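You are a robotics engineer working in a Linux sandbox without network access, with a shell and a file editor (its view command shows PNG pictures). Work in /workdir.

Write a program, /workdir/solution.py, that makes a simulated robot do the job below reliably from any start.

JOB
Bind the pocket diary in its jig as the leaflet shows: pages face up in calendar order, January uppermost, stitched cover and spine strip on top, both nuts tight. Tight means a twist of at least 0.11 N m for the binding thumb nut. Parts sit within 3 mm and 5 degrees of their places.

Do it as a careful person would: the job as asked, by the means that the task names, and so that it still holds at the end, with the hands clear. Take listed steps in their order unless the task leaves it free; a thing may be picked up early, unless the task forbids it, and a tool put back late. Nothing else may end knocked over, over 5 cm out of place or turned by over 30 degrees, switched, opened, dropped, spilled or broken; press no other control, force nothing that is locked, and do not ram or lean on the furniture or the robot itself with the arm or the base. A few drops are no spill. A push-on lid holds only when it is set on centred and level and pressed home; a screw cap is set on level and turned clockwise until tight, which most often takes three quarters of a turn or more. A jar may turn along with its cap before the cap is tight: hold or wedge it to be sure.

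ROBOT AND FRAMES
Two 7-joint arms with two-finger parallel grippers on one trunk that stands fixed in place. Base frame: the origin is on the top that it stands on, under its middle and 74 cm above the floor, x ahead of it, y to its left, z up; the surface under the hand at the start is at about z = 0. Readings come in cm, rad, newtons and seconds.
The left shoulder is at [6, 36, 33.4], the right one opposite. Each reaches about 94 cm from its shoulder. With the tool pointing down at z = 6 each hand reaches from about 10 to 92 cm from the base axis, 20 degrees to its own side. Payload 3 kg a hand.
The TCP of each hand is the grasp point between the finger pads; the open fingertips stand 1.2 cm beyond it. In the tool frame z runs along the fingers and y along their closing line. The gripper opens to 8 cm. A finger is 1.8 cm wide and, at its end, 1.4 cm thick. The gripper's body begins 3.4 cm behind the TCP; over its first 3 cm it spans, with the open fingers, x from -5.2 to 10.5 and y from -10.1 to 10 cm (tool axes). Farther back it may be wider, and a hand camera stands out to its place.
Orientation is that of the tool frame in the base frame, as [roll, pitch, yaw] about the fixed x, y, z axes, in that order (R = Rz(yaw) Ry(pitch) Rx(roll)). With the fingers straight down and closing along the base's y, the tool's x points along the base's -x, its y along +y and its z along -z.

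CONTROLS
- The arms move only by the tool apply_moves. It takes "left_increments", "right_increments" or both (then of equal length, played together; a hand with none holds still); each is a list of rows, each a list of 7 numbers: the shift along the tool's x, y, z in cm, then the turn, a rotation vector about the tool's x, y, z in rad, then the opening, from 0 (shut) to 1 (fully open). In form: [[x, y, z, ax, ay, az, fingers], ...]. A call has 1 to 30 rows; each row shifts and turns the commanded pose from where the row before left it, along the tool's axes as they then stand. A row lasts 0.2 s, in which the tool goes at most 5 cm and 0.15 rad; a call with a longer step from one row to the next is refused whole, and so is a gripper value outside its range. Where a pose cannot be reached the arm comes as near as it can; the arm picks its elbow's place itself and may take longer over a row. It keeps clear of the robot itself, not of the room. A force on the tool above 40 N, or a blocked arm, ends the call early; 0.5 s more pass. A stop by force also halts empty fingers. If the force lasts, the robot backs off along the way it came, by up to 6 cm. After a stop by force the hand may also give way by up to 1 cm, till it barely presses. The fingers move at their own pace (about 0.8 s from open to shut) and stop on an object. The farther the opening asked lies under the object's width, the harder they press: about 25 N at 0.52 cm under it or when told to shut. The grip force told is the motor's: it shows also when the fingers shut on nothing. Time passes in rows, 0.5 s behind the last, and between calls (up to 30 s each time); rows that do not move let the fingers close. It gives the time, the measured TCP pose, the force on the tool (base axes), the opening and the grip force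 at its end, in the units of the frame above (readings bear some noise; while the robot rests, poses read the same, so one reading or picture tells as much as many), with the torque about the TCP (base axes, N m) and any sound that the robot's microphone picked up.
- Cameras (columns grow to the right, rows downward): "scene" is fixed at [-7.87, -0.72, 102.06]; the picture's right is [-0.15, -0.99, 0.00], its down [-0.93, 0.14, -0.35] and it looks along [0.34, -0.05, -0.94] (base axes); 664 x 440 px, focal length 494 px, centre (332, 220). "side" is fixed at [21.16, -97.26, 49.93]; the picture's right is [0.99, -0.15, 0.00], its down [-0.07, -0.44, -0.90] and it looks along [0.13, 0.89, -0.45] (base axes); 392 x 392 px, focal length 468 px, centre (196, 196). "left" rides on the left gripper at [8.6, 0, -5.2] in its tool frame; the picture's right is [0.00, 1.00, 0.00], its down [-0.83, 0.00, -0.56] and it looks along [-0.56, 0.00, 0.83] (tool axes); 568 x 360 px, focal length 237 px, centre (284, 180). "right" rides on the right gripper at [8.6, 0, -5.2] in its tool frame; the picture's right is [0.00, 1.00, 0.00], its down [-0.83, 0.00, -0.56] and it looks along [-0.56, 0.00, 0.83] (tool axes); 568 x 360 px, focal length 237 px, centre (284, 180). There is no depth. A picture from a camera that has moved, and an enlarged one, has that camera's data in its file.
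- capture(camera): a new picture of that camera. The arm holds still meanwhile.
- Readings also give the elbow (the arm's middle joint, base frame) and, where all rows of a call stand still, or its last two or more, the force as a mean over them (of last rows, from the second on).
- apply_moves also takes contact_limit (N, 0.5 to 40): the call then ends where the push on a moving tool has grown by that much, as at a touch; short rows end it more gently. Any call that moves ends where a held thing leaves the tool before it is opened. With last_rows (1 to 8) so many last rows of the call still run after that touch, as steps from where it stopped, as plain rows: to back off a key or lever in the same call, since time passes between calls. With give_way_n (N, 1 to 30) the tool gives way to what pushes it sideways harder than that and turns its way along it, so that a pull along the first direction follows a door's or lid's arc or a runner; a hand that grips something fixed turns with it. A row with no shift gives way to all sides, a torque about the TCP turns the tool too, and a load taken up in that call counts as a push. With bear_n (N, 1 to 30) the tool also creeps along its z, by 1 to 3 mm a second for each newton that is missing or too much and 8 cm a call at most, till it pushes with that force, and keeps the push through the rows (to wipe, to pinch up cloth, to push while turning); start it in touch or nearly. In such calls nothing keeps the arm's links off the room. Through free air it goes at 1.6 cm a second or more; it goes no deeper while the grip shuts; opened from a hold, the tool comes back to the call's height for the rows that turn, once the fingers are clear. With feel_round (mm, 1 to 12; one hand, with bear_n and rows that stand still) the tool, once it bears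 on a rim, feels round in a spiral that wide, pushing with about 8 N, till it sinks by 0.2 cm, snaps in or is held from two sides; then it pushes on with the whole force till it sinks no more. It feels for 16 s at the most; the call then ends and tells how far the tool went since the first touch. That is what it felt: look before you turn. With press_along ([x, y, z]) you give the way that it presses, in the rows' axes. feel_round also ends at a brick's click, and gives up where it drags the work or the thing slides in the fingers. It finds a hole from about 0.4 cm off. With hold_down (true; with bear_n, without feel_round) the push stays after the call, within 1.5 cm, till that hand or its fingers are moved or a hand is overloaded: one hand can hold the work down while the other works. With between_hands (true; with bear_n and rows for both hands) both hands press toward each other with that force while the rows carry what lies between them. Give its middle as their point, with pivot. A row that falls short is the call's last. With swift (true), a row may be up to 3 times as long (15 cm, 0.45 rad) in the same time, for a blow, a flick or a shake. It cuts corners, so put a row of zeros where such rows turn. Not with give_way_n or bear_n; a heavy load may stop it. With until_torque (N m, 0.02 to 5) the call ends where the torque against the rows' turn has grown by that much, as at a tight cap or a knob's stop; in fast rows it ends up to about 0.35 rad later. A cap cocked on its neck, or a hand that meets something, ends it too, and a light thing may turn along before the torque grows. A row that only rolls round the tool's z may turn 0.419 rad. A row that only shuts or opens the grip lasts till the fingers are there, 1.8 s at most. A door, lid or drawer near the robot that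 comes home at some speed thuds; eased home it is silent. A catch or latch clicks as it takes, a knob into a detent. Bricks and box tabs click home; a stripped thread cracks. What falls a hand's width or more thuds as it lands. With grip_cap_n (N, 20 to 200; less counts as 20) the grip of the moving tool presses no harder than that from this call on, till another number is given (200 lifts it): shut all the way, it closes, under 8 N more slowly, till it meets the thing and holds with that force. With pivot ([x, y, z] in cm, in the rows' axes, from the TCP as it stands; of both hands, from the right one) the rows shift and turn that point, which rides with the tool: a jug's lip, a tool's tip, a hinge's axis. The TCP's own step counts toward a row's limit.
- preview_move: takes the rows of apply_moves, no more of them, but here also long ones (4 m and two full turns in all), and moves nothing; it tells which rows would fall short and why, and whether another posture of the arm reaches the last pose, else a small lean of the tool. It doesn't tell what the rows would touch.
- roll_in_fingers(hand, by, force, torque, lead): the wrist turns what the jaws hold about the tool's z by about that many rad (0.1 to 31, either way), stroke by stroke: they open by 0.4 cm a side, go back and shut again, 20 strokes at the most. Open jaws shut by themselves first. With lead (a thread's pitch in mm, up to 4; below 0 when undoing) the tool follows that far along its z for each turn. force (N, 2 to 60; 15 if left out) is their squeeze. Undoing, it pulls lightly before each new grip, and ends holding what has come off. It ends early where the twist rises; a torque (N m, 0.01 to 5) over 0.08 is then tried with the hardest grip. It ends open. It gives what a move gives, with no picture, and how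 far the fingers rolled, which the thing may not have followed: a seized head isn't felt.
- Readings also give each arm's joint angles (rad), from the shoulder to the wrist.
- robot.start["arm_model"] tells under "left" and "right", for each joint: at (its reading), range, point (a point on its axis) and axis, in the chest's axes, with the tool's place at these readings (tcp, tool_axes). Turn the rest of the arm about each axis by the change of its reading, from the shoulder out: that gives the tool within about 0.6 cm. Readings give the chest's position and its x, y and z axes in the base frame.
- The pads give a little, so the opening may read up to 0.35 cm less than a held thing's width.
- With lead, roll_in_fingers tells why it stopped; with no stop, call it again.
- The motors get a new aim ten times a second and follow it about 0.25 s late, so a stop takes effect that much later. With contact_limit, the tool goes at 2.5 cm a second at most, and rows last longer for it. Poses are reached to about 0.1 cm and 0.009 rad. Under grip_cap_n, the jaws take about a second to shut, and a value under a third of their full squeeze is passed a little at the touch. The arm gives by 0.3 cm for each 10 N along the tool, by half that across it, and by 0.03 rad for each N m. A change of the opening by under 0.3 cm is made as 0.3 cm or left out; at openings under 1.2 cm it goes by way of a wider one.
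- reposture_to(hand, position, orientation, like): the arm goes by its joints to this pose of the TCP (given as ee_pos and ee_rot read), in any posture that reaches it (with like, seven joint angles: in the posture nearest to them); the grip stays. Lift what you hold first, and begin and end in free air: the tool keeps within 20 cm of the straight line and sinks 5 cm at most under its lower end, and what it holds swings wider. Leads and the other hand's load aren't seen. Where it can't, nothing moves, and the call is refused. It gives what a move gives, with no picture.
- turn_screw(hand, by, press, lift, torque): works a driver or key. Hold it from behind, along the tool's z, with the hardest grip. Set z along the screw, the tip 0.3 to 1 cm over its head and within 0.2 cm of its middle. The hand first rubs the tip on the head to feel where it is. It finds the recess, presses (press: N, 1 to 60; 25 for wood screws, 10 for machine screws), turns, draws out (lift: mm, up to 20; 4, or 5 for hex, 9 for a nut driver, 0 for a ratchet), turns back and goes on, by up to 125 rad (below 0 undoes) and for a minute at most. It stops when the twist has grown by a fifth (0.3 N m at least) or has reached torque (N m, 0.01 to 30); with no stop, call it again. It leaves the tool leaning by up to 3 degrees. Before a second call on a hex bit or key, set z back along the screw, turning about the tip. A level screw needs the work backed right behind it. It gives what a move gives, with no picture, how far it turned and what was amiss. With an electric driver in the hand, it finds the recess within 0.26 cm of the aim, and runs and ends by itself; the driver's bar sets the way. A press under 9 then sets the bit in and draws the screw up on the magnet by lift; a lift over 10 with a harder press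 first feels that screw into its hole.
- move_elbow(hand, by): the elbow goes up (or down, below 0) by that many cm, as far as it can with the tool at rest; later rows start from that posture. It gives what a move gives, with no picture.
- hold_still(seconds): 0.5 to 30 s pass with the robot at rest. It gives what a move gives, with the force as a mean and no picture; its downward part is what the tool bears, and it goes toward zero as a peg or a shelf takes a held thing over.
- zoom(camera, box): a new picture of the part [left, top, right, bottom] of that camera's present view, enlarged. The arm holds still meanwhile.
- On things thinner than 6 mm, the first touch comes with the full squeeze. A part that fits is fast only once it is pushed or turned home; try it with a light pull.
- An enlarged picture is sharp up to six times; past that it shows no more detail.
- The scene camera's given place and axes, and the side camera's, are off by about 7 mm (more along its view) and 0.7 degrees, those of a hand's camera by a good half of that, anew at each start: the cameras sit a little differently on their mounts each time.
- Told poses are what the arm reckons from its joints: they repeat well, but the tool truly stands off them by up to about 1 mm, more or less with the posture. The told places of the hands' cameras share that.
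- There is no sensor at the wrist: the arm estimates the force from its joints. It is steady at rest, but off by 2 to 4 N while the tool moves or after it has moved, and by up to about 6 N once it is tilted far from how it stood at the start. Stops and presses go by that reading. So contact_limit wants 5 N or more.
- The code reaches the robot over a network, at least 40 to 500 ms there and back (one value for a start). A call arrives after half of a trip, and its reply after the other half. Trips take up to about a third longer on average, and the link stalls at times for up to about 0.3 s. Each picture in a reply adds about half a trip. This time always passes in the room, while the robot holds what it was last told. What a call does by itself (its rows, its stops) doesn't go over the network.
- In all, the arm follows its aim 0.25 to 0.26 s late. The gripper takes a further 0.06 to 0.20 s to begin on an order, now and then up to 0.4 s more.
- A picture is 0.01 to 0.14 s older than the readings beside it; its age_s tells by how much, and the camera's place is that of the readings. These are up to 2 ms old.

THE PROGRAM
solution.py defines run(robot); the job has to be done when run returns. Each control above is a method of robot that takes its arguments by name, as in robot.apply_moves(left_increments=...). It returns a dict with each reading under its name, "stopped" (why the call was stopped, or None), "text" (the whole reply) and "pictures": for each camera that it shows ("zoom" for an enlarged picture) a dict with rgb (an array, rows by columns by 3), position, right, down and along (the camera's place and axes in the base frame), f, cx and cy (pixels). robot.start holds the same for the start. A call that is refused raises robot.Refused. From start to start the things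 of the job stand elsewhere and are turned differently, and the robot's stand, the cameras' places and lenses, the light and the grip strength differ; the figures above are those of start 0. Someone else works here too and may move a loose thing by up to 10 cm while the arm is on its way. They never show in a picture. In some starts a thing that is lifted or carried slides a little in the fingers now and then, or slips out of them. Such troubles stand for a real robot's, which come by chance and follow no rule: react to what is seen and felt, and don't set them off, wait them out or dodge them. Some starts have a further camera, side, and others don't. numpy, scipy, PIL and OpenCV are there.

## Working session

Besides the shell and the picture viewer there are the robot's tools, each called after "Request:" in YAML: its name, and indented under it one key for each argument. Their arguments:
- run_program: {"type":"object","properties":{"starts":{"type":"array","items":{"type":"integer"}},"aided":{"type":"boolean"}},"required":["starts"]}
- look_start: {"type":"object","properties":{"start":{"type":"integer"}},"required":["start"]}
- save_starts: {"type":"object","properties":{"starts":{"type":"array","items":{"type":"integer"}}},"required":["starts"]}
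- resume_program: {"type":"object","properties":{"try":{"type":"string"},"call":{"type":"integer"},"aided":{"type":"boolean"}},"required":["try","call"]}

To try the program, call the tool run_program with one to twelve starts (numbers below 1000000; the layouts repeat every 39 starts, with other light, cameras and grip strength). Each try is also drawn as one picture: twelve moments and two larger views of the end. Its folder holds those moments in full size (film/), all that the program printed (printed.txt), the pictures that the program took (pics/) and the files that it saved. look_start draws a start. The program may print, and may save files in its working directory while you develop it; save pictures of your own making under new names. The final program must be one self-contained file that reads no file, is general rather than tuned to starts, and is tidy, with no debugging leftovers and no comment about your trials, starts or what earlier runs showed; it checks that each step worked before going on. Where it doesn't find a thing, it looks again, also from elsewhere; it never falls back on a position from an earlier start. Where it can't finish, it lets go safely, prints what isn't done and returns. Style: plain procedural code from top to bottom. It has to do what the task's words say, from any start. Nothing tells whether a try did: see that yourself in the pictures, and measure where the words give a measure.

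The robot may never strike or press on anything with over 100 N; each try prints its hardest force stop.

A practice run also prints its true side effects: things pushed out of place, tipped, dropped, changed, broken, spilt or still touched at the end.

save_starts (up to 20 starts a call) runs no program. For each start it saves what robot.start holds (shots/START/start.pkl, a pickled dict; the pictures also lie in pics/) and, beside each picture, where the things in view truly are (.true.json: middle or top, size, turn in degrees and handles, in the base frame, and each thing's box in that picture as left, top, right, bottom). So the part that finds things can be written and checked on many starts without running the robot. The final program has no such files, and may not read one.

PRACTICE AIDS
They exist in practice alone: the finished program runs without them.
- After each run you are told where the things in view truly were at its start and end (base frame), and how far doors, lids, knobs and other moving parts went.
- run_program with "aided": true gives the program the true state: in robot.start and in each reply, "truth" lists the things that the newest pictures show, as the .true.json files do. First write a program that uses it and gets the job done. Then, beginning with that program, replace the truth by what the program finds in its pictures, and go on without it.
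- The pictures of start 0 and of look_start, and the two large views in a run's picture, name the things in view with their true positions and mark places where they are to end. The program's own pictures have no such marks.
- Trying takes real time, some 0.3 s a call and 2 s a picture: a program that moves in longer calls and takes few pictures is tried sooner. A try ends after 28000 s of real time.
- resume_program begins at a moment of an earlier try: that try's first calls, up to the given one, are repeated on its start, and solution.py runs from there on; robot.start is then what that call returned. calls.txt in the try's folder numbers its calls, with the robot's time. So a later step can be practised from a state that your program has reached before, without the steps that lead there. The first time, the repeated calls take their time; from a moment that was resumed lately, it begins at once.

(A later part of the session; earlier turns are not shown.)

Request:
run_program:
  starts: [1,3,4,6,14,23]
  aided: true

```text
start 1: the program ran to its end; ended at 468 s after 327 calls; force stops 0; side effects: none; picture: runs/021_start1/film.png
truly, at the start (base frame, cm): back cover middle [33.9, 1.4, 4.1], turned -99.0 degrees; purple page block middle [22.1, -38.6, 2.2], turned -88.0 degrees; orange page block middle [21.7, 12.5, 2.2], turned -99.0 degrees; blue page block middle [35.6, -29.2, 2.2], turned -88.0 degrees; yellow page block middle [20.3, 3.6, 2.2], turned -99.0 degrees; green page block middle [35.9, -38.2, 2.2], turned -88.0 degrees; pink page block middle [35.3, 10.3, 2.2], turned -99.0 degrees; stitched front cover middle [21.8, -29.7, 2.2], turned -88.0 degrees; spine strip middle [27.3, -52.2, 1.8], turned -107.0 degrees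; binding thumb nut middle [42.6, -15.8, 0.6], turned 33.0 degrees; binding thumb nut middle [20.8, -21.0, 0.6], turned 60.0 degrees; leaflet middle [60.0, -27.7, 13.3], turned -76.0 degrees; gathering board middle [28.9, -33.9, 1.0], turned -88.0 degrees; strip rest middle [22.5, -50.7, 0.8], turned -107.0 degrees; gathering board middle [27.8, 6.9, 1.0], turned -99.0 degrees
truly, at the end (base frame, cm): back cover middle [31.6, -15.0, 4.7], turned -90.0 degrees; purple page block middle [31.6, -15.0, 3.1], turned -90.0 degrees; orange page block middle [31.5, -15.0, 3.5], turned -90.0 degrees; blue page block middle [31.5, -15.0, 3.9], turned -90.0 degrees; yellow page block middle [31.5, -15.0, 4.3], turned -90.0 degrees; green page block middle [31.5, -15.0, 4.7], turned -90.0 degrees; pink page block middle [31.5, -15.0, 5.1], turned -90.0 degrees; stitched front cover middle [31.6, -15.0, 5.4], turned -90.0 degrees; spine strip middle [31.5, -13.1, 5.8], turned -90.0 degrees; binding thumb nut middle [42.6, -15.8, 0.6], turned 33.0 degrees; binding thumb nut middle [20.8, -21.0, 0.6], turned 60.0 degrees
, -13.2] z8.6 y0 l1
445s c307     refine (v114) jig ([31.61 -15.01 0.04 y-0.0 l0.0],0.74) d [ 0.07 -0.09  0.04] 
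447s c309     refine (v115) spine  ([31.64 -13.13 7.97 y0.1 l0.5],0.79) d [ 0.06 -0.   -0.03] T[31.5, -13.1] z8.0 y0 l0
447s c309     refine (v115) jig ([31.61 -15.00 0.04 y-0.0 l0.0],0.70) d [ 0.07 -0.08  0.04] 
448s c311     refine (v116) spine  ([31.55 -13.14 7.56 y0.0 l0.3],0.76) d [-0.09  0.01  0.03] T[31.4, -13.1] z7.6 y0 l1
448s c311     refine (v116) jig ([31.61 -15.02 0.06 y-0.1 l0.0],0.72) d [ 0.08 -0.09  0.06] 
450s c313     refine (v117) spine  ([31.63 -13.13 7.14 y-0.3 l0.2],0.65) d [ 0.05  0.   -0.02] T[31.5, -13.1] z7.1 y0 l1
450s c313     refine (v117) jig ([31.59 -15.00 0.03 y-0.0 l0.0],0.71) d [ 0.05 -0.08  0.03] 
451s c315     refine (v118) spine  ([31.53 -13.13 7.28 y0.1 l0.6],0.72) d [-0.06  0.02  0.05] T[31.5, -13.1] z7.2 y0 l1
451s c315     refine (v118) jig ([31.60 -15.02 0.05 y-0.0 l0.0],0.72) d [ 0.07 -0.09  0.05] 
453s c317     refine (v119) spine  ([31.65 -13.24 7.23 y-0.3 l0.4],0.78) d [ 0.07 -0.02 -0.01] T[31.5, -13.2] z7.2 y0 l0
453s c317     refine (v119) jig ([31.61 -15.01 0.06 y-0.0 l0.0],0.70) d [ 0.07 -0.08  0.06] 
454s c319     refine (v120) spine  ([31.58 -13.11 7.23 y0.2 l0.3],0.67) d [ 0.   -0.01  0.01] T[31.5, -13.1] z7.2 y0 l1
454s c319     refine (v120) jig ([31.60 -15.00 0.06 y-0.0 l0.0],0.71) d [ 0.06 -0.08  0.06] 
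456s c321     refine (v121) spine  ([31.56 -13.08 6.24 y0.1 l0.2],0.76) d [-0.05  0.01  0.01] T[31.5, -13.1] z6.2 y0 l1
458s c322     fingers 2.7 -> 2.7 [31.65 -13.05 6.94 y-0.1 l0.5] q [-0.71 -0.98  1.78  2.74  1.49  0.95 -0.21]
458s c323   = thread None
458s c324    refine (v122) jig ([31.63 -15.00 0.07 y-0.0 l0.0],0.84) d [ 0.09 -0.08  0.07] 
458s c324    refine (v122) spine  ([31.59 -13.10 5.52 y0.0 l0.1],0.93) d [-0.02  0.04 -0.15] T[31.5, -13.1] z5.6 y0 l0
458s c324    refine (v122) posts ([31.62 -15.05 0.07 y-0.0 l0.0],0.71) d [ 0.01 -0.    0.  ] 
458s c324   = is_seated True
458s c324  = stack None
458s c324  survey
468s c327  = survey v123
468s c327  fasten 0
468s c327   fetch nut
468s c327     spot v123 nut [42.25 -15.75 0.00 y0.0 l0.0] T[42.6, -15.8] z0.0 y123 l0
468s c327    pick nut [42.25 -15.75 0.00 y0.0 l0.0]
Not finished: no hand reaches the nut.
real 818 {'n': 123, 't0': 1798125505, 'depth': 0, 'calls': 327, 'apply_moves': 163, 't_apply_moves': 498, 'reposture_to': 14, 't_reposture_to': 77, 'capture': 123, 't_capture': 181, 'preview_move': 27, 't_preview_move': 33} cpu 31

start 3: the program ran to its end; ended at 789 s after 485 calls; force stops 0; side effects: none; picture: runs/021_start3/film.png
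truly, at the start (base frame, cm): back cover middle [43.1, 32.8, 4.1], turned -84.0 degrees; purple page block middle [20.9, -8.9, 2.2], turned -86.0 degrees; orange page block middle [28.4, 40.4, 2.2], turned -84.0 degrees; blue page block middle [34.1, 0.9, 2.2], turned -86.0 degrees; yellow page block middle [29.3, 31.4, 2.2], turned -84.0 degrees; green page block middle [34.7, -8.0, 2.2], turned -86.0 degrees; pink page block middle [42.1, 41.8, 2.2], turned -84.0 degrees; stitched front cover middle [20.3, 0.0, 2.2], turned -86.0 degrees; spine strip middle [36.6, -18.0, 1.8], turned -90.0 degrees; binding thumb nut middle [15.8, 19.8, 0.6], turned -22.0 degrees; binding thumb nut middle [19.5, -24.8, 0.6], turned 144.0 degrees; leaflet middle [64.0, 12.5, 13.3], turned -85.0 degrees; gathering board middle [35.7, 36.6, 1.0], turned -84.0 degrees; gathering board middle [27.5, -4.0, 1.0], turned -86.0 degrees; strip rest middle [31.6, -18.0, 0.8], turned -90.0 degrees; cotton reel middle [67.6, -35.0, 2.8], turned -90.0 degrees
truly, at the end (base frame, cm): back cover middle [31.6, 15.0, 4.7], turned -90.0 degrees; purple page block middle [31.6, 15.1, 3.1], turned -90.0 degrees; orange page block middle [31.6, 15.1, 3.5], turned -91.0 degrees; blue page block middle [31.7, 15.1, 3.9], turned -91.0 degrees; yellow page block middle [31.6, 15.1, 4.3], turned -91.0 degrees; green page block middle [31.6, 15.1, 4.7], turned -90.0 degrees; pink page block middle [31.6, 15.1, 5.1], turned -91.0 degrees; stitched front cover middle [31.6, 15.0, 5.4], turned -91.0 degrees; spine strip middle [31.6, 16.9, 5.8], turned -91.0 degrees; binding thumb nut middle [28.3, 16.9, 6.6], turned -65.0 degrees; binding thumb nut middle [34.9, 16.9, 6.6], turned 8.0 degrees
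c461     fingers 3 -> 2.96 [28.33 16.95 7.37 y-14.6 l0.3] q [ 1.03  0.5   0.13  2.12 -0.12  0.53  1.5 ]
750s c462     roll -4.409878760150808 -0.010 [28.37 16.94 7.38 y-121.6 l0.1] [-0.6, -0.8, -0.6] 2.96
753s c464     fingers 0 -> 1.72 [28.45 16.99 7.41 y-122.1 l0.1] q [ 0.29  0.77  0.88  2.05 -0.9   0.76 -2.41]
753s c465       ! apply_moves stopped in row 5 (right hand): the torque grew by   [28.43, 16.96, 7.39] F [-0.1, -2.3, -0.8] w 1.68 q 
755s c465     roll 4.4 -0.020 [28.43 16.96 7.39 y154.9 l0.5] [-0.1, -2.3, -0.8] 1.68
756s c466     fingers 3 -> 2.96 [28.44 16.97 7.39 y154.9 l0.4] q [ 0.48  0.64  0.68  2.08 -0.66  0.65 -1.1 ]
758s c467     roll -1.451683452914787 -0.070 [28.49 16.95 7.40 y-121.7 l0.5] [-0.2, -1.0, -0.1] 2.96
760s c469     fingers 0 -> 1.72 [28.40 16.93 7.41 y-122.1 l0.2] q [ 0.28  0.78  0.89  2.06 -0.91  0.76 -2.4 ]
760s c470       ! apply_moves stopped in row 3 (right hand): the torque grew by   [28.42, 16.94, 7.37] F [-0.1, -1.6, -0.2] w 1.72 q 
761s c470     roll 4.4 -0.080 [28.42 16.94 7.37 y-150.7 l0.1] [-0.1, -1.6, -0.2] 1.72
762s c471     fingers 3 -> 3.0 [28.42 16.94 7.37 y-150.7 l0.1] q [ 0.34  0.73  0.82  2.06 -0.83  0.72 -1.94]
764s c472     roll -0.5026974346143338 -0.160 [28.43 16.92 7.39 y-121.3 l0.1] [-1.0, -1.0, -0.1] 3.0
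766s c474     fingers 0 -> 1.72 [28.42 16.94 7.40 y-122.2 l0.1] q [ 0.28  0.78  0.89  2.06 -0.91  0.76 -2.4 ]
766s c475       ! apply_moves stopped in row 3 (right hand): the torque grew by   [28.45, 16.97, 7.37] F [-1.6, -0.5, -0.8] w 1.68 q 
767s c475     roll 4.4 -0.120 [28.45 16.97 7.37 y-146.8 l0.0] [-1.6, -0.5, -0.8] 1.68
768s c476     fingers 3 -> 3.0 [28.45 16.96 7.36 y-146.8 l0.0] q [ 0.34  0.73  0.83  2.06 -0.84  0.72 -2.01]
770s c477     roll -0.43369743461433297 -0.040 [28.43 16.97 7.39 y-121.6 l0.1] [-1.2, -2.0, -1.6] 3.0
772s c479     fingers 0 -> 1.72 [28.43 16.97 7.39 y-121.9 l0.1] q [ 0.29  0.77  0.89  2.06 -0.9   0.76 -2.4 ]
773s c480     fingers 3 -> 3.0 [28.43 16.97 7.38 y-122.0 l0.1] q [ 0.29  0.77  0.89  2.05 -0.9   0.76 -2.4 ]
774s c481   = screw_down None
774s c482    refine (v128) nut ([28.44 16.95 6.11 y-0.6 l0.0],0.59) d [-0.   -0.    0.11] T[28.3, 16.9] z6.0 y25 l0
774s c482  = fasten [28.44 16.95 -0.00 y-0.6 l0.0]
real 1649 {'n': 128, 't0': 1798125506, 'depth': 0, 'calls': 485, 'apply_moves': 311, 't_apply_moves': 1305, 'reposture_to': 16, 't_reposture_to': 84, 'capture': 115, 't_capture': 172, 'preview_move': 30, 't_preview_move': 36, 'zoom': 13, 't_zoom': 19} cpu 35

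start 4: the program ran to its end; ended at 762 s after 542 calls; force stops 0; side effects: none; picture: runs/021_start4/film.png
truly, at the start (base frame, cm): back cover middle [34.5, 20.6, 4.1], turned -73.0 degrees; purple page block middle [28.2, -17.2, 2.2], turned -82.0 degrees; orange page block middle [18.6, 25.3, 2.2], turned -73.0 degrees; blue page block middle [40.6, -6.3, 2.2], turned -82.0 degrees; yellow page block middle [21.2, 16.6, 2.2], turned -73.0 degrees; green page block middle [41.8, -15.2, 2.2], turned -82.0 degrees; pink page block middle [31.8, 29.3, 2.2], turned -73.0 degrees; stitched front cover middle [26.9, -8.3, 2.2], turned -82.0 degrees; spine strip middle [36.7, -29.4, 1.8], turned -97.0 degrees; binding thumb nut middle [19.4, 3.8, 0.6], turned -41.0 degrees; binding thumb nut middle [9.4, -23.1, 0.6], turned -8.0 degrees; leaflet middle [66.0, 1.9, 13.3], turned -91.0 degrees; cotton reel middle [67.6, -45.0, 2.8], turned -90.0 degrees; gathering board middle [34.4, -11.8, 1.0], turned -82.0 degrees
truly, at the end (base frame, cm): back cover middle [31.5, 5.0, 4.7], turned -90.0 degrees; purple page block middle [31.6, 5.0, 3.1], turned -90.0 degrees; orange page block middle [31.5, 5.0, 3.5], turned -90.0 degrees; blue page block middle [31.6, 5.0, 3.9], turned -90.0 degrees; yellow page block middle [31.5, 5.0, 4.3], turned -90.0 degrees; green page block middle [31.5, 5.0, 4.7], turned -90.0 degrees; pink page block middle [31.5, 5.0, 5.1], turned -90.0 degrees; stitched front cover middle [31.5, 5.0, 5.4], turned -90.0 degrees; spine strip middle [31.5, 6.9, 5.8], turned -90.0 degrees; binding thumb nut middle [28.2, 6.9, 6.6], turned 84.0 degrees; binding thumb nut middle [34.8, 6.9, 6.6], turned 103.0 degrees
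[-0.35  0.31  1.08  2.75 -0.88  0.37 -2.37]
709s c515     roll -4.413361058614358 -0.040 [28.26 6.86 7.44 y28.8 l0.2] [0.7, -3.3, 0.9] 3.0
711s c517     fingers 0 -> 1.73 [28.13 6.78 7.45 y28.2 l0.4] q [ 0.54  0.12  0.34  2.81 -0.17  0.23  1.53]
711s c518       ! apply_moves stopped in row 12 (left hand): the torque grew by   [28.17, 6.89, 7.45] F [1.2, 0.4, -0.5] w 1.7 q 
715s c518     roll 4.4 -0.260 [28.17 6.89 7.45 y145.9 l0.2] [1.2, 0.4, -0.5] 1.7
716s c519     fingers 3 -> 3.0 [28.17 6.88 7.45 y145.9 l0.2] q [-0.33  0.29  1.05  2.76 -0.83  0.35 -2.23]
719s c520     roll -4.231358651256426 -0.140 [28.23 6.84 7.50 y28.7 l0.1] [0.0, -0.6, -0.8] 3.0
721s c522     fingers 0 -> 1.7 [28.12 6.86 7.38 y28.2 l0.1] q [ 0.53  0.12  0.34  2.82 -0.18  0.22  1.54]
725s c523     roll 4.4 -0.250 [28.15 6.92 7.39 y135.6 l0.4] [-0.5, 0.5, 1.7] 1.7
726s c524     fingers 3 -> 3.0 [28.09 6.83 7.39 y136.1 l0.4] q [-0.35  0.31  1.07  2.75 -0.87  0.36 -2.37]
729s c525     roll -4.402356891662603 -0.100 [28.14 6.92 7.33 y28.7 l0.4] [0.6, -2.3, -0.8] 3.0
732s c527     fingers 0 -> 1.73 [28.19 6.82 7.46 y27.8 l0.1] q [ 0.54  0.12  0.34  2.82 -0.19  0.22  1.54]
736s c528     roll 4.4 -0.210 [28.19 6.87 7.47 y135.6 l0.2] [-0.6, -1.5, 0.0] 1.7
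737s c529     fingers 3 -> 3.0 [28.15 6.77 7.46 y135.7 l0.3] q [-0.33  0.3   1.06  2.76 -0.87  0.34 -2.38]
740s c530     roll -4.409353984307222 -0.040 [28.26 6.82 7.52 y28.6 l0.4] [2.1, -2.0, -0.7] 3.0
742s c532     fingers 0 -> 1.73 [28.12 6.88 7.36 y28.1 l0.3] q [ 0.55  0.12  0.33  2.82 -0.15  0.21  1.52]
747s c533     roll 4.4 -0.130 [28.14 6.90 7.40 y135.7 l0.1] [-0.8, 0.2, 1.4] 1.7
748s c534     fingers 3 -> 3.0 [28.12 6.87 7.40 y136.2 l0.2] q [-0.34  0.3   1.06  2.76 -0.87  0.35 -2.36]
751s c535     roll -4.4013528732884195 -0.060 [28.13 6.87 7.40 y28.5 l0.4] [0.2, -0.6, 0.7] 3.0
753s c537     fingers 0 -> 1.73 [28.20 6.84 7.36 y28.1 l0.1] q [ 0.56  0.12  0.31  2.82 -0.18  0.21  1.54]
754s c538     fingers 3 -> 3.02 [28.20 6.85 7.35 y28.1 l0.1] q [ 0.56  0.12  0.31  2.82 -0.18  0.21  1.54]
755s c539   = screw_down None
755s c540    refine (v133) nut ([28.20 6.85 6.06 y-0.2 l0.0],0.43) d [ 0.01 -0.02  0.06] T[28.2, 6.9] z6.0 y174 l0
755s c540  = fasten [28.19 6.87 0.00 y-0.2 l0.0]
real 1767 {'n': 133, 't0': 1798125506, 'depth': 0, 'calls': 542, 'apply_moves': 343, 't_apply_moves': 1433, 'reposture_to': 14, 't_reposture_to': 68, 'capture': 119, 't_capture': 159, 'preview_move': 52, 't_preview_move': 62, 'zoom': 14, 't_zoom': 17} cpu 31

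start 6: the program ran to its end; ended at 461 s after 261 calls; force stops 0; side effects: none; picture: runs/021_start6/film.png
truly, at the start (base frame, cm): back cover middle [44.4, 14.8, 4.1], turned -87.0 degrees; purple page block middle [18.4, -23.0, 2.2], turned -91.0 degrees; orange page block middle [30.2, 23.2, 2.2], turned -87.0 degrees; blue page block middle [32.4, -14.2, 2.2], turned -91.0 degrees; yellow page block middle [30.6, 14.2, 2.2], turned -87.0 degrees; green page block middle [32.2, -23.2, 2.2], turned -91.0 degrees; pink page block middle [44.0, 23.9, 2.2], turned -87.0 degrees; stitched front cover middle [18.6, -14.0, 2.2], turned -91.0 degrees; spine strip middle [36.6, -33.0, 1.8], turned -90.0 degrees; binding thumb nut middle [16.9, -33.8, 0.6], turned -76.0 degrees; binding thumb nut middle [45.4, 0.9, 0.6], turned 28.0 degrees; leaflet middle [62.7, -5.0, 13.3], turned -89.0 degrees; gathering board middle [37.3, 19.0, 1.0], turned -87.0 degrees; cotton reel middle [67.6, -50.0, 2.8], turned -90.0 degrees
truly, at the end (base frame, cm): back cover middle [31.5, 0.0, 4.7], turned -90.0 degrees; purple page block middle [31.5, 0.0, 3.1], turned -90.0 degrees; orange page block middle [31.6, 0.0, 3.5], turned -90.0 degrees; blue page block middle [31.5, 0.0, 3.9], turned -89.0 degrees; yellow page block middle [31.6, 0.0, 4.3], turned -90.0 degrees; green page block middle [31.6, -0.1, 4.7], turned -90.0 degrees; pink page block middle [31.6, 0.0, 5.1], turned -90.0 degrees; stitched front cover middle [31.5, 0.0, 5.4], turned -90.0 degrees; spine strip middle [31.5, 1.8, 5.8], turned -90.0 degrees; binding thumb nut middle [16.9, -33.8, 0.6], turned -76.0 degrees; binding thumb nut middle [45.4, 0.9, 0.6], turned 28.0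 degrees
.51 y0.3 l0.5],0.96) d [ 0.08 -0.   -0.09] T[36.6, -33.0] z1.6 y0 l0
425s c240      refine (v87,v88) spine  ([36.76 -32.95 1.60 y0.3 l0.0],0.90) d [-0.02  0.   -0.  ] T[36.6, -33.0] z1.6 y0 l0
425s c240      share 0.89
431s c242      fingers 0 -> 1.43 [36.74 -32.93 2.36 y0.4 l0.4] q [ 0.1   0.26  0.03  2.94  0.13 -0.07 -0.  ]
431s c242     = close_on True
431s c243      refine (v89) spine  ([36.82 -32.87 1.60 y0.8 l0.0],0.75) d [ 0.06  0.07 -0.  ] T[36.6, -32.9] z1.6 y1 l0
434s c245    = pick [36.82 -32.87 1.60 y0.8 l0.0]
434s c245   = fetch [36.82 -32.87 1.60 y0.8 l0.0]
434s c245   thread spine strip
437s c247     refine (v90) spine  ([31.53 1.81 9.41 y-0.2 l0.2],0.86) d [-0.16 -0.01 -0.07] T[31.5, 1.7] z9.5 y0 l0
437s c247     refine (v90) jig ([31.58 0.05 0.00 y0.3 l0.0],0.92) d [0.07 0.09 0.  ] 
440s c249     refine (v91) spine  ([31.62 1.93 8.05 y0.3 l0.2],0.89) d [ 0.01 -0.    0.05] T[31.6, 1.9] z8.1 y0 l0
440s c249     refine (v91) jig ([31.59 0.06 0.02 y0.3 l0.0],0.88) d [0.08 0.1  0.02] 
442s c251     refine (v92) spine  ([31.62 1.90 7.44 y0.3 l0.3],0.91) d [-0.    0.01 -0.06] T[31.5, 1.8] z7.5 y0 l1
442s c251     refine (v92) jig ([31.59 0.04 -0.00 y0.3 l0.0],0.71) d [ 0.08  0.08 -0.  ] 
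444s c253     refine (v93) spine  ([31.56 1.93 7.26 y0.3 l0.2],0.87) d [-0.04  0.01  0.02] T[31.5, 1.9] z7.3 y0 l0
444s c253     refine (v93) jig ([31.57 0.05 0.02 y0.3 l0.0],0.71) d [0.06 0.09 0.02] 
447s c255     refine (v94) spine  ([31.54 1.84 6.17 y0.3 l0.2],0.88) d [ 0.03 -0.02  0.03] T[31.5, 1.8] z6.2 y0 l0
449s c256     fingers 2.7 -> 2.73 [31.61 1.81 6.95 y-0.0 l0.3] q [ 0.71  0.29  0.23  2.53 -0.22  0.33  1.14]
451s c257   = thread None
451s c258    refine (v95) jig ([31.59 0.06 -0.00 y0.3 l0.0],0.89) d [ 0.08  0.1  -0.  ] 
451s c258    refine (v95) spine  ([31.55 1.90 5.49 y0.1 l0.0],0.96) d [-0.03 -0.02 -0.11] T[31.5, 1.8] z5.6 y0 l0
451s c258    refine (v95) posts ([31.61 0.02 -0.00 y0.2 l0.0],0.83) d [0.02 0.   0.  ] 
451s c258   = is_seated True
451s c258  = stack None
451s c258  survey
460s c261  = survey v96
460s c261  fasten 0
460s c261   fetch nut
460s c261     spot v96 nut [17.00 -34.00 0.00 y0.0 l0.0] T[16.9, -33.8] z0.0 y14 l0
460s c261    pick nut [17.00 -34.00 0.00 y0.0 l0.0]
Not finished: no hand reaches the nut.
real 724 {'n': 96, 't0': 1798125551, 'depth': 0, 'calls': 261, 'apply_moves': 136, 't_apply_moves': 445, 'reposture_to': 10, 't_reposture_to': 56, 'capture': 96, 't_capture': 172, 'preview_move': 19, 't_preview_move': 25} cpu 28

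start 14: the program ran to its end; ended at 163 s after 90 calls; force stops 0; side effects: none; picture: runs/021_start14/film.png
truly, at the start (base frame, cm): back cover middle [24.9, 15.0, 4.1], turned -83.0 degrees; purple page block middle [23.1, -23.0, 2.2], turned -88.0 degrees; orange page block middle [10.1, 22.3, 2.2], turned -83.0 degrees; blue page block middle [36.7, -13.6, 2.2], turned -88.0 degrees; yellow page block middle [11.2, 13.3, 2.2], turned -83.0 degrees; green page block middle [36.9, -22.6, 2.2], turned -88.0 degrees; pink page block middle [23.7, 24.0, 2.2], turned -83.0 degrees; stitched front cover middle [22.9, -14.1, 2.2], turned -88.0 degrees; spine strip middle [32.9, -33.4, 1.8], turned -83.0 degrees; binding thumb nut middle [8.7, -19.7, 0.6], turned 39.0 degrees; binding thumb nut middle [11.2, -24.1, 0.6], turned 80.0 degrees; leaflet middle [58.2, -10.3, 13.3], turned -91.0 degrees; gathering board middle [29.9, -18.4, 1.0], turned -88.0 degrees; strip rest middle [27.9, -34.0, 0.8], turned -83.0 degrees; cotton reel middle [62.6, -50.0, 2.8], turned -90.0 degrees; cotton reel middle [57.6, -57.0, 2.8], turned -90.0 degrees
truly, at the end (base frame, cm): back cover middle [26.6, -0.1, 4.7], turned -90.0 degrees; purple page block middle [26.5, 0.0, 3.1], turned -90.0 degrees; orange page block middle [10.1, 22.3, 2.2], turned -83.0 degrees; blue page block middle [36.7, -13.6, 2.2], turned -88.0 degrees; yellow page block middle [11.2, 13.3, 2.2], turned -83.0 degrees; green page block middle [36.9, -22.6, 2.2], turned -88.0 degrees; pink page block middle [23.7, 24.0, 2.2], turned -83.0 degrees; stitched front cover middle [22.9, -14.1, 2.2], turned -88.0 degrees; spine strip middle [32.9, -33.4, 1.8], turned -83.0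 degrees; binding thumb nut middle [8.7, -19.7, 0.6], turned 39.0 degrees; binding thumb nut middle [11.2, -24.1, 0.6], turned 80.0 degrees; gathering board middle [29.9, -18.4, 1.0], turned -88.0 degrees; gathering board middle [17.5, 18.6, 1.0], turned -83.0 degrees; leaflet middle [58.2, -10.3, 13.3], turned -91.0 degrees; strip rest middle [27.9, -34.0, 0.8], turned -83.0 degrees
) d [ 0.03  0.   -0.05] T[23.1, -23.0] z2.0 y2 l0
136s c72      refine (v21,v22) purple ([23.05 -23.04 2.00 y1.5 l0.0],1.00) d [-0.02 -0.   -0.  ] T[23.1, -23.0] z2.0 y2 l0
136s c72      share 1.00
142s c74      fingers 0 -> 5.41 [23.04 -23.10 2.74 y1.6 l0.1] q [ 0.96  0.72  0.33  1.92 -0.41  0.56  1.58]
142s c74     = close_on True
142s c75      refine (v23) purple ([23.05 -23.12 2.00 y1.5 l0.0],1.00) d [ 0.   -0.08 -0.  ] T[23.1, -23.1] z2.0 y2 l0
145s c77    = pick [23.05 -23.12 2.00 y1.5 l0.0]
145s c77   = fetch [23.05 -23.12 2.00 y1.5 l0.0]
145s c77   thread purple page block
148s c79     refine (v24) purple ([26.59 -0.05 9.49 y-0.0 l0.2],0.96) d [-0.03  0.01 -0.08] T[26.6, 0.0] z9.5 y0 l0
148s c79     refine (v24) jig ([26.48 -0.01 -0.01 y-0.0 l0.0],0.99) d [-0.01 -0.01 -0.01] 
151s c81     refine (v25) purple ([26.44 0.00 7.94 y-0.3 l0.2],0.98) d [ 0.07 -0.02  0.02] T[26.5, 0.0] z8.0 y0 l0
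151s c81     refine (v25) jig ([26.47 0.00 -0.01 y-0.0 l0.0],0.96) d [-0.02  0.   -0.01] 
152s c83     refine (v26) purple ([26.49 -0.02 7.59 y0.2 l0.2],0.98) d [-0.   -0.01 -0.01] T[26.5, 0.0] z7.6 y0 l0
152s c83     refine (v26) jig ([26.49 -0.01 0.02 y-0.0 l0.0],0.93) d [-0.   -0.01  0.02] 
154s c85     refine (v27) purple ([26.49 -0.02 7.22 y-0.2 l0.7],0.97) d [ 0.   -0.01  0.04] T[26.5, 0.0] z7.2 y0 l0
154s c85     refine (v27) jig ([26.48 -0.02 -0.01 y-0.0 l0.0],0.96) d [-0.01 -0.02 -0.01] 
159s c87     refine (v28) purple ([26.47 -0.04 3.45 y-0.3 l0.2],0.95) d [-0.    0.02 -0.02] T[26.5, 0.0] z3.5 y0 l0
161s c88     fingers 6.7 -> 6.71 [26.42 0.00 4.24 y-0.3 l0.1] q [ 0.68  0.32  0.28  2.63 -0.42  0.22  1.36]
162s c89   = thread None
162s c90    refine (v29) jig ([26.50 -0.02 -0.02 y-0.0 l0.0],0.90) d [ 0.01 -0.01 -0.02] 
162s c90    refine (v29) purple ([26.46 -0.05 2.82 y-0.3 l0.3],0.94) d [-0.04 -0.02 -0.05] T[26.5, 0.0] z2.9 y0 l0
162s c90    refine (v29) posts ([26.50 -0.06 -0.02 y-0.1 l0.0],0.44) d [ 0.   -0.03 -0.  ] 
162s c90   = is_seated True
162s c90  = stack None
162s c90  stack orange page block
162s c90   fetch orange page block
162s c90     spot v1 orange [9.75 22.00 2.00 y6.0 l0.0] T[10.1, 22.3] z2.0 y7 l0
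162s c90    pick orange page block [9.75 22.00 2.00 y6.0 l0.0]
Not finished: no hand reaches the orange page block.
real 251 {'n': 29, 't0': 1798125506, 'depth': 0, 'calls': 90, 'apply_moves': 40, 't_apply_moves': 139, 'reposture_to': 7, 't_reposture_to': 40, 'capture': 29, 't_capture': 48, 'preview_move': 14, 't_preview_move': 13} cpu 10

start 23: the program ran to its end; ended at 688 s after 463 calls; force stops 0; side effects: none; picture: runs/021_start23/film.png
truly, at the start (base frame, cm): back cover middle [36.1, 18.5, 4.1], turned -78.0 degrees; purple page block middle [21.3, -22.7, 2.2], turned -86.0 degrees; orange page block middle [20.7, 24.5, 2.2], turned -78.0 degrees; blue page block middle [34.4, -12.7, 2.2], turned -86.0 degrees; yellow page block middle [22.5, 15.7, 2.2], turned -78.0 degrees; green page block middle [35.1, -21.7, 2.2], turned -86.0 degrees; pink page block middle [34.2, 27.3, 2.2], turned -78.0 degrees; stitched front cover middle [20.7, -13.8, 2.2], turned -86.0 degrees; spine strip middle [31.6, -33.0, 1.8], turned -90.0 degrees; binding thumb nut middle [28.5, -40.0, 0.6], turned -63.0 degrees; binding thumb nut middle [2.4, -21.4, 0.6], turned -66.0 degrees; leaflet middle [57.7, 3.6, 13.3], turned -82.0 degrees; gathering board middle [28.4, 21.5, 1.0], turned -78.0 degrees
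truly, at the end (base frame, cm): back cover middle [26.7, 0.0, 4.7], turned -90.0 degrees; purple page block middle [26.7, 0.0, 3.1], turned -90.0 degrees; orange page block middle [26.7, 0.0, 3.5], turned -90.0 degrees; blue page block middle [26.7, 0.0, 3.9], turned -90.0 degrees; yellow page block middle [26.7, 0.0, 4.3], turned -90.0 degrees; green page block middle [26.7, 0.0, 4.7], turned -90.0 degrees; pink page block middle [26.7, 0.0, 5.1], turned -90.0 degrees; stitched front cover middle [26.7, -0.1, 5.4], turned -90.0 degrees; spine strip middle [26.7, 1.8, 5.8], turned -90.0 degrees; binding thumb nut middle [30.6, -4.8, 1.6], turned 112.0 degrees; binding thumb nut middle [30.0, 1.9, 6.6], turned -104.0 degrees
2, 1.5] 1.68
636s c438     fingers 3 -> 2.98 [30.07 1.98 7.44 y-23.8 l0.2] q [-0.78 -0.83  1.93  2.45  1.25  0.82  0.59]
640s c439     roll -4.40729939287664 0.050 [30.05 1.91 7.42 y-131.0 l0.2] [-1.7, 1.1, 0.9] 2.98
642s c441     fingers 0 -> 1.68 [30.00 1.94 7.41 y-131.5 l0.1] q [-1.34 -0.36  2.45  2.52  0.61  0.4  -3.42]
645s c442     roll 4.4 -0.020 [29.93 1.99 7.38 y-24.2 l0.4] [-3.3, -0.1, 2.1] 1.68
646s c443     fingers 3 -> 2.98 [30.06 1.99 7.41 y-24.0 l0.2] q [-0.78 -0.84  1.93  2.45  1.26  0.82  0.59]
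649s c444     roll -4.411293411235307 0.230 [30.01 2.03 7.42 y-130.8 l0.2] [-1.4, 1.8, 1.3] 2.98
651s c446     fingers 0 -> 1.68 [29.95 1.94 7.38 y-131.5 l0.0] q [-1.34 -0.36  2.45  2.53  0.61  0.4  -3.42]
656s c447     roll 4.4 0.030 [29.96 1.93 7.37 y-24.0 l0.1] [-2.5, -0.2, 1.5] 1.68
657s c448     fingers 3 -> 2.98 [30.06 1.92 7.43 y-24.0 l0.1] q [-0.78 -0.84  1.93  2.45  1.26  0.82  0.59]
660s c449     roll -4.410295411239502 0.100 [30.00 1.82 7.44 y-130.8 l0.3] [0.3, 1.2, 0.5] 2.98
662s c451     fingers 0 -> 1.68 [30.04 1.97 7.42 y-131.5 l0.4] q [-1.32 -0.37  2.43  2.52  0.62  0.42 -3.42]
662s c452       ! apply_moves stopped in row 4 (right hand): the torque grew by   [30.05, 1.93, 7.4] F [-2.2, 0.8, 1.6] w 1.68 q 
664s c452     roll 4.4 0.020 [30.05 1.93 7.40 y171.1 l0.3] [-2.2, 0.8, 1.6] 1.68
665s c453     fingers 3 -> 2.98 [30.05 1.93 7.40 y171.1 l0.3] q [-1.15 -0.44  2.27  2.5   0.81  0.48 -2.56]
666s c454     roll -1.005112715082533 0.100 [30.03 1.90 7.38 y-130.8 l0.3] [-1.1, -0.2, 1.8] 2.98
668s c456     fingers 0 -> 1.7 [29.98 1.97 7.49 y-131.7 l0.4] q [-1.31 -0.36  2.42  2.52  0.61  0.42 -3.42]
670s c457     fingers 3 -> 3.0 [30.09 1.95 7.48 y-131.7 l0.4] q [-1.32 -0.36  2.42  2.52  0.62  0.42 -3.42]
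671s c458   = screw_down None
671s c459    refine (v118) nut ([30.04 1.94 6.06 y-0.1 l0.0],0.61) d [ 0.01 -0.01  0.06] T[30.0, 1.9] z6.0 y-14 l0
671s c459  = fasten [30.03 1.95 -0.00 y-0.1 l0.0]
671s c459  fasten 1
671s c459   fetch nut
671s c459     spot v97 nut None 
671s c459    survey
688s c463    = survey v119
688s c463     spot v119 nut [30.75 -4.75 0.00 y0.0 l0.0] T[30.6, -4.8] z1.0 y202 l0
688s c463    pick nut [30.75 -4.75 0.00 y0.0 l0.0]
Not finished: no hand reaches the nut.
real 1371 {'n': 119, 't0': 1798125546, 'depth': 0, 'calls': 463, 'apply_moves': 262, 't_apply_moves': 975, 'reposture_to': 20, 't_reposture_to': 111, 'capture': 112, 't_capture': 158, 'preview_move': 62, 't_preview_move': 88, 'zoom': 7, 't_zoom': 11} cpu 31
```

```bash
cd /workdir; grep -A200 -m1 "fasten 0" runs/021_start23/printed.txt | sed -E 's/\| .*F/F/' | cut -c1-170 | head -44; for s in 3 4 23; do echo $s; grep -E " roll |grew" runs/021_start$s/printed.txt | awk '/grew/{printf "[%s]",$8} / roll 4.4/{printf "%s ",$5}'; echo; grep -E " roll -" runs/021_start$s/printed.txt | awk '{printf "%s ",$5}'; echo; done
```

```text
371s c263  fasten 0
371s c263   fetch nut
371s c263     spot v97 nut [28.50 -39.75 0.00 y0.0 l0.0] T[28.5, -40.0] z0.0 y27 l0
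371s c263    pick nut [28.50 -39.75 0.00 y0.0 l0.0]
391s c292      grip right [ 0. 15.] 0 previews 44
394s c294      spot v98 nut [28.50 -40.00 0.00 y0.0 l0.0] T[28.5, -40.0] z0.0 y27 l0
394s c294      refine (v98) nut ([28.48 -40.11 -0.00 y0.3 l0.0],1.00) d [-0.02 -0.11 -0.  ] T[28.5, -40.0] z0.0 y27 l0
394s c294      refine (v98) nut ([28.48 -40.11 -0.00 y0.3 l0.0],1.00) d [-0. -0. -0.] T[28.5, -40.0] z0.0 y27 l0
394s c294      refine (v98) nut ([28.48 -40.11 -0.00 y0.4 l0.0],1.00) d [ 0. -0. -0.] T[28.5, -40.0] z0.0 y27 l0
394s c294      share 1.00
397s c296      refine (v98,v99) nut ([28.53 -40.07 -0.02 y0.7 l0.0],1.00) d [ 0.04  0.04 -0.02] T[28.5, -40.0] z0.0 y27 l0
397s c296      refine (v98,v99) nut ([28.52 -40.07 -0.00 y0.8 l0.0],1.00) d [-0.01 -0.   -0.  ] T[28.5, -40.0] z0.0 y27 l0
397s c296      refine (v98,v99) nut ([28.52 -40.07 -0.00 y0.8 l0.0],1.00) d [-0.  0. -0.] T[28.5, -40.0] z0.0 y27 l0
397s c296      share 1.00
401s c298      fingers 0 -> 1.7 [28.59 -40.05 1.57 y0.4 l15.0] q [ 0.05  0.2  -0.19  3.02 -0.04  0.18 -0.1 ]
401s c298     = close_on True
401s c299      refine (v100) nut ([28.55 -40.12 -0.00 y0.9 l0.0],0.93) d [ 0.03 -0.05 -0.  ] T[28.4, -40.1] z0.0 y27 l1
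404s c301    = pick [28.55 -40.12 -0.00 y0.9 l0.0]
404s c301   = fetch [28.55 -40.12 -0.00 y0.9 l0.0]
404s c301   set_down
408s c305       ! apply_moves stopped in row 10 (right hand): touch; the command  [33.95, -39.92, 1.58] F [-0.1, 2.7, 2.1] w 1.7 q 
413s c307     fingers 3.44 -> 3.4 [33.95 -39.92 1.57 y0.9 l15.1] q [ 0.08  0.25 -0.17  2.87  0.05  0.29 -0.15]
415s c308   = set_down [34.00 -40.00 0.00 y1.4 l0.0]
415s c308   pick nut [34.00 -40.00 0.00 y1.4 l0.0]
415s c310     grip right [345.   0.] 0 previews 47
418s c312     spot v101 nut [34.00 -40.00 0.00 y0.0 l0.0] T[33.8, -40.0] z0.0 y27 l0
418s c312     refine (v101) nut ([33.88 -39.99 -0.00 y-0.1 l0.0],1.00) d [-0.12  0.01 -0.  ] T[33.8, -40.0] z0.0 y27 l0
418s c312     refine (v101) nut ([33.88 -39.99 -0.00 y-0.2 l0.0],1.00) d [-0.  0. -0.] T[33.8, -40.0] z0.0 y27 l0
418s c312     refine (v101) nut ([33.88 -39.99 -0.00 y-0.2 l0.0],1.00) d [-0.  0. -0.] T[33.8, -40.0] z0.0 y27 l0
418s c312     share 1.00
418s c313       ! apply_moves  right hand out of reach, approached as far as the arm can: row 1 (row 1: the arm would meet the robot's body; short by 1.3 cm and 0.0 rad) 
420s c314     refine (v101,v102) nut ([34.07 -40.04 -0.31 y-0.4 l0.0],1.00) d [ 0.19 -0.06 -0.31] T[33.8, -40.0] z0.0 y27 l0
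420s c314     share 1.00
428s c316     fingers 0 -> 0.0 [33.87 -40.11 7.74 y-14.2 l0.2] q [ 0.92 -0.12 -1.29  3.04 -0.68  0.18  0.56]
428s c316    = close_on False
429s c317     fingers 3.44 -> 3.4 [33.87 -40.11 7.73 y-14.2 l0.2] q [ 0.92 -0.12 -1.29  3.04 -0.68  0.18  0.56]
440s c322     grip right [0. 0.] 0 previews 48
444s c324     spot v103 nut [34.00 -40.00 -0.31 y0.0 l0.0] T[33.8, -40.0] z0.0 y27 l0
444s c324     refine (v103) nut ([34.04 -40.00 -0.31 y-0.3 l0.0],1.00) d [ 0.04 -0.   -0.  ] T[33.8, -40.0] z0.0 y27 l0
444s c324     share 1.00
446s c326     refine (v103,v104) nut ([33.93 -40.00 -0.08 y-0.6 l0.0],1.00) d [-0.11 -0.    0.23] T[33.8, -40.0] z0.0 y27 l0
446s c326     refine (v103,v104) nut ([33.88 -40.01 -0.00 y-0.6 l0.0],0.98) d [-0.05 -0.01 -0.  ] T[33.8, -40.0] z0.0 y27 l0
446s c326     refine (v103,v104) nut ([33.88 -40.01 -0.00 y-0.6 l0.0],0.98) d [-0. -0. -0.] T[33.8, -40.0] z0.0 y27 l0
446s c326     share 0.96
3
-0.080 0.050 [3]0.150 0.140 -0.010 [3]0.000 0.160 0.140 0.040 -0.080 -0.020 [6]0.050 [3]0.230 -0.010 -0.120 -0.180 -0.060 -0.180 -0.100 -0.140 -0.050 -0.120 0.070 [5]-0.020 [3]-0.080 [3]-0.120 
0.060 -0.070 0.000 -0.020 0.000 -0.050 -0.010 0.100 0.220 -0.060 0.010 0.030 -0.100 -0.170 -0.140 0.010 -0.100 -0.060 -0.180 -0.020 -0.040 0.090 -0.010 -0.070 -0.160 -0.040 
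4
-0.020 -0.170 -0.180 -0.150 -0.130 -0.050 -0.110 -0.120 -0.180 -0.060 [12]-0.110 0.040 0.030 -0.130 -0.030 -0.120 -0.160 -0.110 -0.150 -0.120 -0.120 -0.060 [12]-0.260 -0.250 -0.210 -0.130 
-0.160 -0.180 -0.100 -0.170 -0.180 -0.030 -0.110 -0.140 -0.060 -0.120 -0.190 -0.170 -0.060 -0.070 -0.050 -0.240 -0.100 -0.100 -0.140 -0.130 -0.140 -0.040 -0.140 -0.100 -0.040 -0.060 
23
0.080 -0.040 [3]0.040 0.120 0.250 [3]0.150 0.030 [2]0.010 0.080 0.240 -0.020 0.030 [4]0.020 
0.130 -0.090 0.300 0.170 0.130 0.170 0.010 0.080 0.220 0.050 0.230 0.100 0.100 
```

```bash
cd /workdir && for s in 1 3 4 6 23; do echo $s $(grep -c "touch" runs/021_start$s/printed.txt); grep -E "^[0-9]+s c[0-9]+ +(thread|! |grip|set_down)" runs/021_start$s/printed.txt | grep -v grew | awk '/thread/{printf " |T %s",$4} / grip /{printf " G %s%s%s",$4,$5,$6} /set_down/{printf " SD"} / ! /{ if ($0 ~ /touch/) printf " touch"; else printf " !!"}' ; echo; done
```

```text
1 2
 G left[0.0.] |T back G left[180.0.] |T purple touch G right[0.0.] |T orange G right[0.0.] |T blue G right[0.0.] |T yellow G right[0.0.] |T green G right[0.0.] |T pink G left[180.0.] |T front touch G right[0.0.] |T spine
3 3
 G left[0.0.] |T back touch G left[0.0.] |T purple G left[0. !! |T orange G left[0.0.] |T blue G left[0. |T yellow G left[0.0.] |T green G left[0.0.] |T pink G left[0.0.] |T front G left[0.0.] |T spine G left[255.0.] touch G right[345.0.] touch
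4 5
 G left[0.0.] |T back G left[0.0.] |T purple G right[0. |T orange G right[0.0.] |T blue G right[0.0.] |T yellow G right[0.0.] |T green G right[0.0.] |T pink G right[0.0.] |T front G right[0.0.] |T spine G left[30.48.] SD touch G left[0.0.] touch G left[0.0.] SD touch G left[30.0.] SD touch G left[0.0.] touch
6 0
 G left[0.0.] |T back G left[0.0.] |T purple G left[0.0.] |T orange G left[0.0.] |T blue G left[0.0.] |T yellow G left[0.0.] |T green G left[0.0.] |T pink G left[0.0.] |T front G right[0.0.] |T spine
23 4
 G left[0.0.] |T back touch G left[0.0.] |T purple G right[0.0.] |T orange G right[0.0.] |T blue G right[0.0.] |T yellow G right[0.0.] |T green G right[0.0.] |T pink G right[0.0.] |T front G right[0.0.] |T spine G right[0. SD touch G right[345.0.] !! G right[0.0.] !! G left[270.-12.] SD touch G right[0.0.] touch
```

```bash
cd /workdir && grep -l -i "twist" runs/0*/printed.txt; grep -h -i -o "[^|]*twist[^|]*" runs/0*/printed.txt | cut -c1-330 | sort | uniq -c | sort -rn | head -8; grep -h -o "gripper_force[^,]*" runs/01*/printed.txt | sort | uniq -c | sort -rn | head -5; ls exp
```

```text
runs/013_start0/printed.txt
runs/016_start0/printed.txt
runs/020_start1/printed.txt
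runs/020_start2/printed.txt
      1 {'stopped': 'the twist at the wrist rose to the torque asked for', 'clock': 612.4, 'fingers rolled': 0.471, 'strokes': 2}
      1 roll_i t=612.4 right p=[28.3  -3.11  7.29] e=[ 0.89 -0.11 25.87] F=[0.0, -1.0, 1.1] T=[0.18, -0.03, -0.01] w=2.81 gf=0.0 ['fingers rolled: 0.471', 'strokes: 2', 'stopped: the twist at the wrist rose to the torque asked for'] the twist at the wrist rose to the torque asked for
      1 747s c402       ! roll_in_fingers the twist at the wrist rose to the torque asked fo fingers rolled: 5.096 
      1 1115s c769       ! roll_in_fingers the twist at the wrist rose to the torque asked fo stops so far: 1, the hardest at 45 N 
      1 0.18 0.14 2 the twist at the wrist rose to the torque asked for [(112.0, [28.3, -3.1, 6.6])] [28.23, -2.94, 7.17]
      1 0.17 0.157 2 the twist at the wrist rose to the torque asked for [(98.0, [28.3, -3.1, 6.6])] [28.21, -2.97, 7.17]
      1 0.16 1.1 3 the twist at the wrist rose to the torque asked for [(83.0, [28.3, -3.0, 6.6])] [28.22, -2.98, 7.17]
      1 0.15 0.436 2 the twist at the wrist rose to the torque asked for [(24.0, [28.3, -3.1, 6.6])] [28.21, -3.06, 7.22]
      2 gripper_force: 0.1
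e2.py
e3.py
e4.py
e5.py
e5a.py
e6.py
e6a.py
e7.py
e8.py
e9.py
kin.py
lib.py
```

```bash
cd /workdir && grep -A200 -m1 "fasten 0" runs/021_start23/printed.txt | sed -E 's/\| .*F/F/' | cut -c1-230 | sed -n 45,85p | grep -v -E "refine|share"; grep -h " ! " runs/021_start*/printed.txt | grep -v -E "touch|grew" | cut -c1-300
```

```text
451s c328     fingers 0 -> 1.7 [33.90 -40.02 1.44 y-0.8 l0.1] q [-1.67 -0.83  2.06  2.83  1.76  0.73 -1.24]
451s c328    = close_on True
453s c331   = pick [33.89 -39.99 -0.00 y-0.7 l0.0]
453s c331   start_nut [29.87 1.86 0.00 y-0.1 l0.0]
453s c332       ! apply_moves stopped in row 30 (right hand): the held thing lef  [30.39, -2.84, 10.37] F [1.2, 1.2, 1.3] w 0.0 q 
460s c332   = start_nut None
460s c332   fetch nut
460s c332     spot v97 nut [2.50 -21.25 0.00 y0.0 l0.0] T[2.4, -21.4] z0.0 y24 l0
460s c332    pick nut [2.50 -21.25 0.00 y0.0 l0.0]
476s c347      grip left [270. -12.] 0 previews 60
486s c349      spot v106 nut [2.25 -21.50 0.00 y0.0 l0.0] T[2.4, -21.4] z0.0 y24 l0
494s c353      fingers 0 -> 1.68 [2.36 -21.47 1.55 y-89.5 l12.3] q [ 1.07  0.73  0.46  2.11 -1.08  0.29  0.87]
494s c353     = close_on True
496s c356    = pick [2.36 -21.55 -0.00 y0.5 l0.0]
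496s c356   = fetch [2.36 -21.55 -0.00 y0.5 l0.0]
496s c356   set_down
502s c360       ! apply_moves stopped in row 10 (left hand): touch; the commande  [33.96, -40.03, 1.56] F [0.2, -0.6, -0.6] w 1.68 q 
507s c362     fingers 3.44 -> 3.49 [33.96 -39.90 1.64 y-89.4 l12.2] q [ 0.88  1.32  0.59  0.96 -0.65  0.81 -0.14]
508s c363   = set_down [34.00 -40.00 0.00 y0.5 l0.0]
508s c363   pick nut [34.00 -40.00 0.00 y0.5 l0.0]
523s c367     grip right [0. 0.] 0 previews 62
527s c369     spot v109 nut [34.00 -39.75 0.00 y0.0 l0.0] T[34.0, -39.8] z0.0 y24 l0
535s c373     fingers 0 -> 1.68 [34.09 -39.85 1.38 y-0.9 l0.1] q [-1.67 -0.84  2.06  2.83  1.75  0.73 -1.23]
418s c313       ! apply_moves  right hand out of reach, approached as far as the arm can: row 1 (row 1: the arm would meet the robot's body; short by 1.3 cm and 0.0 rad) [33.96, -40.03, 7.91] F [-0.4, 0.1, 0.6] w 3.4 q [0.897, -0.138, -1.271, 3.033, -0.71, 0.199, 0.572]
453s c332       ! apply_moves stopped in row 30 (right hand): the held thing lef  [30.39, -2.84, 10.37] F [1.2, 1.2, 1.3] w 0.0 q 
203s c119        ! apply_moves  left hand out of reach, approached as far as the arm can: row 1 (row 1: joint 4 at its end (1 is at the shoulder); short by 2.8 cm and 0.0 rad) [28.63, 40.35, 4.38] F [0.2, -0.5, -0.7] w 5.4 q [-1.201, 0.087, 0.901, 3.035, -0.375, 0.328, 0.175]
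```

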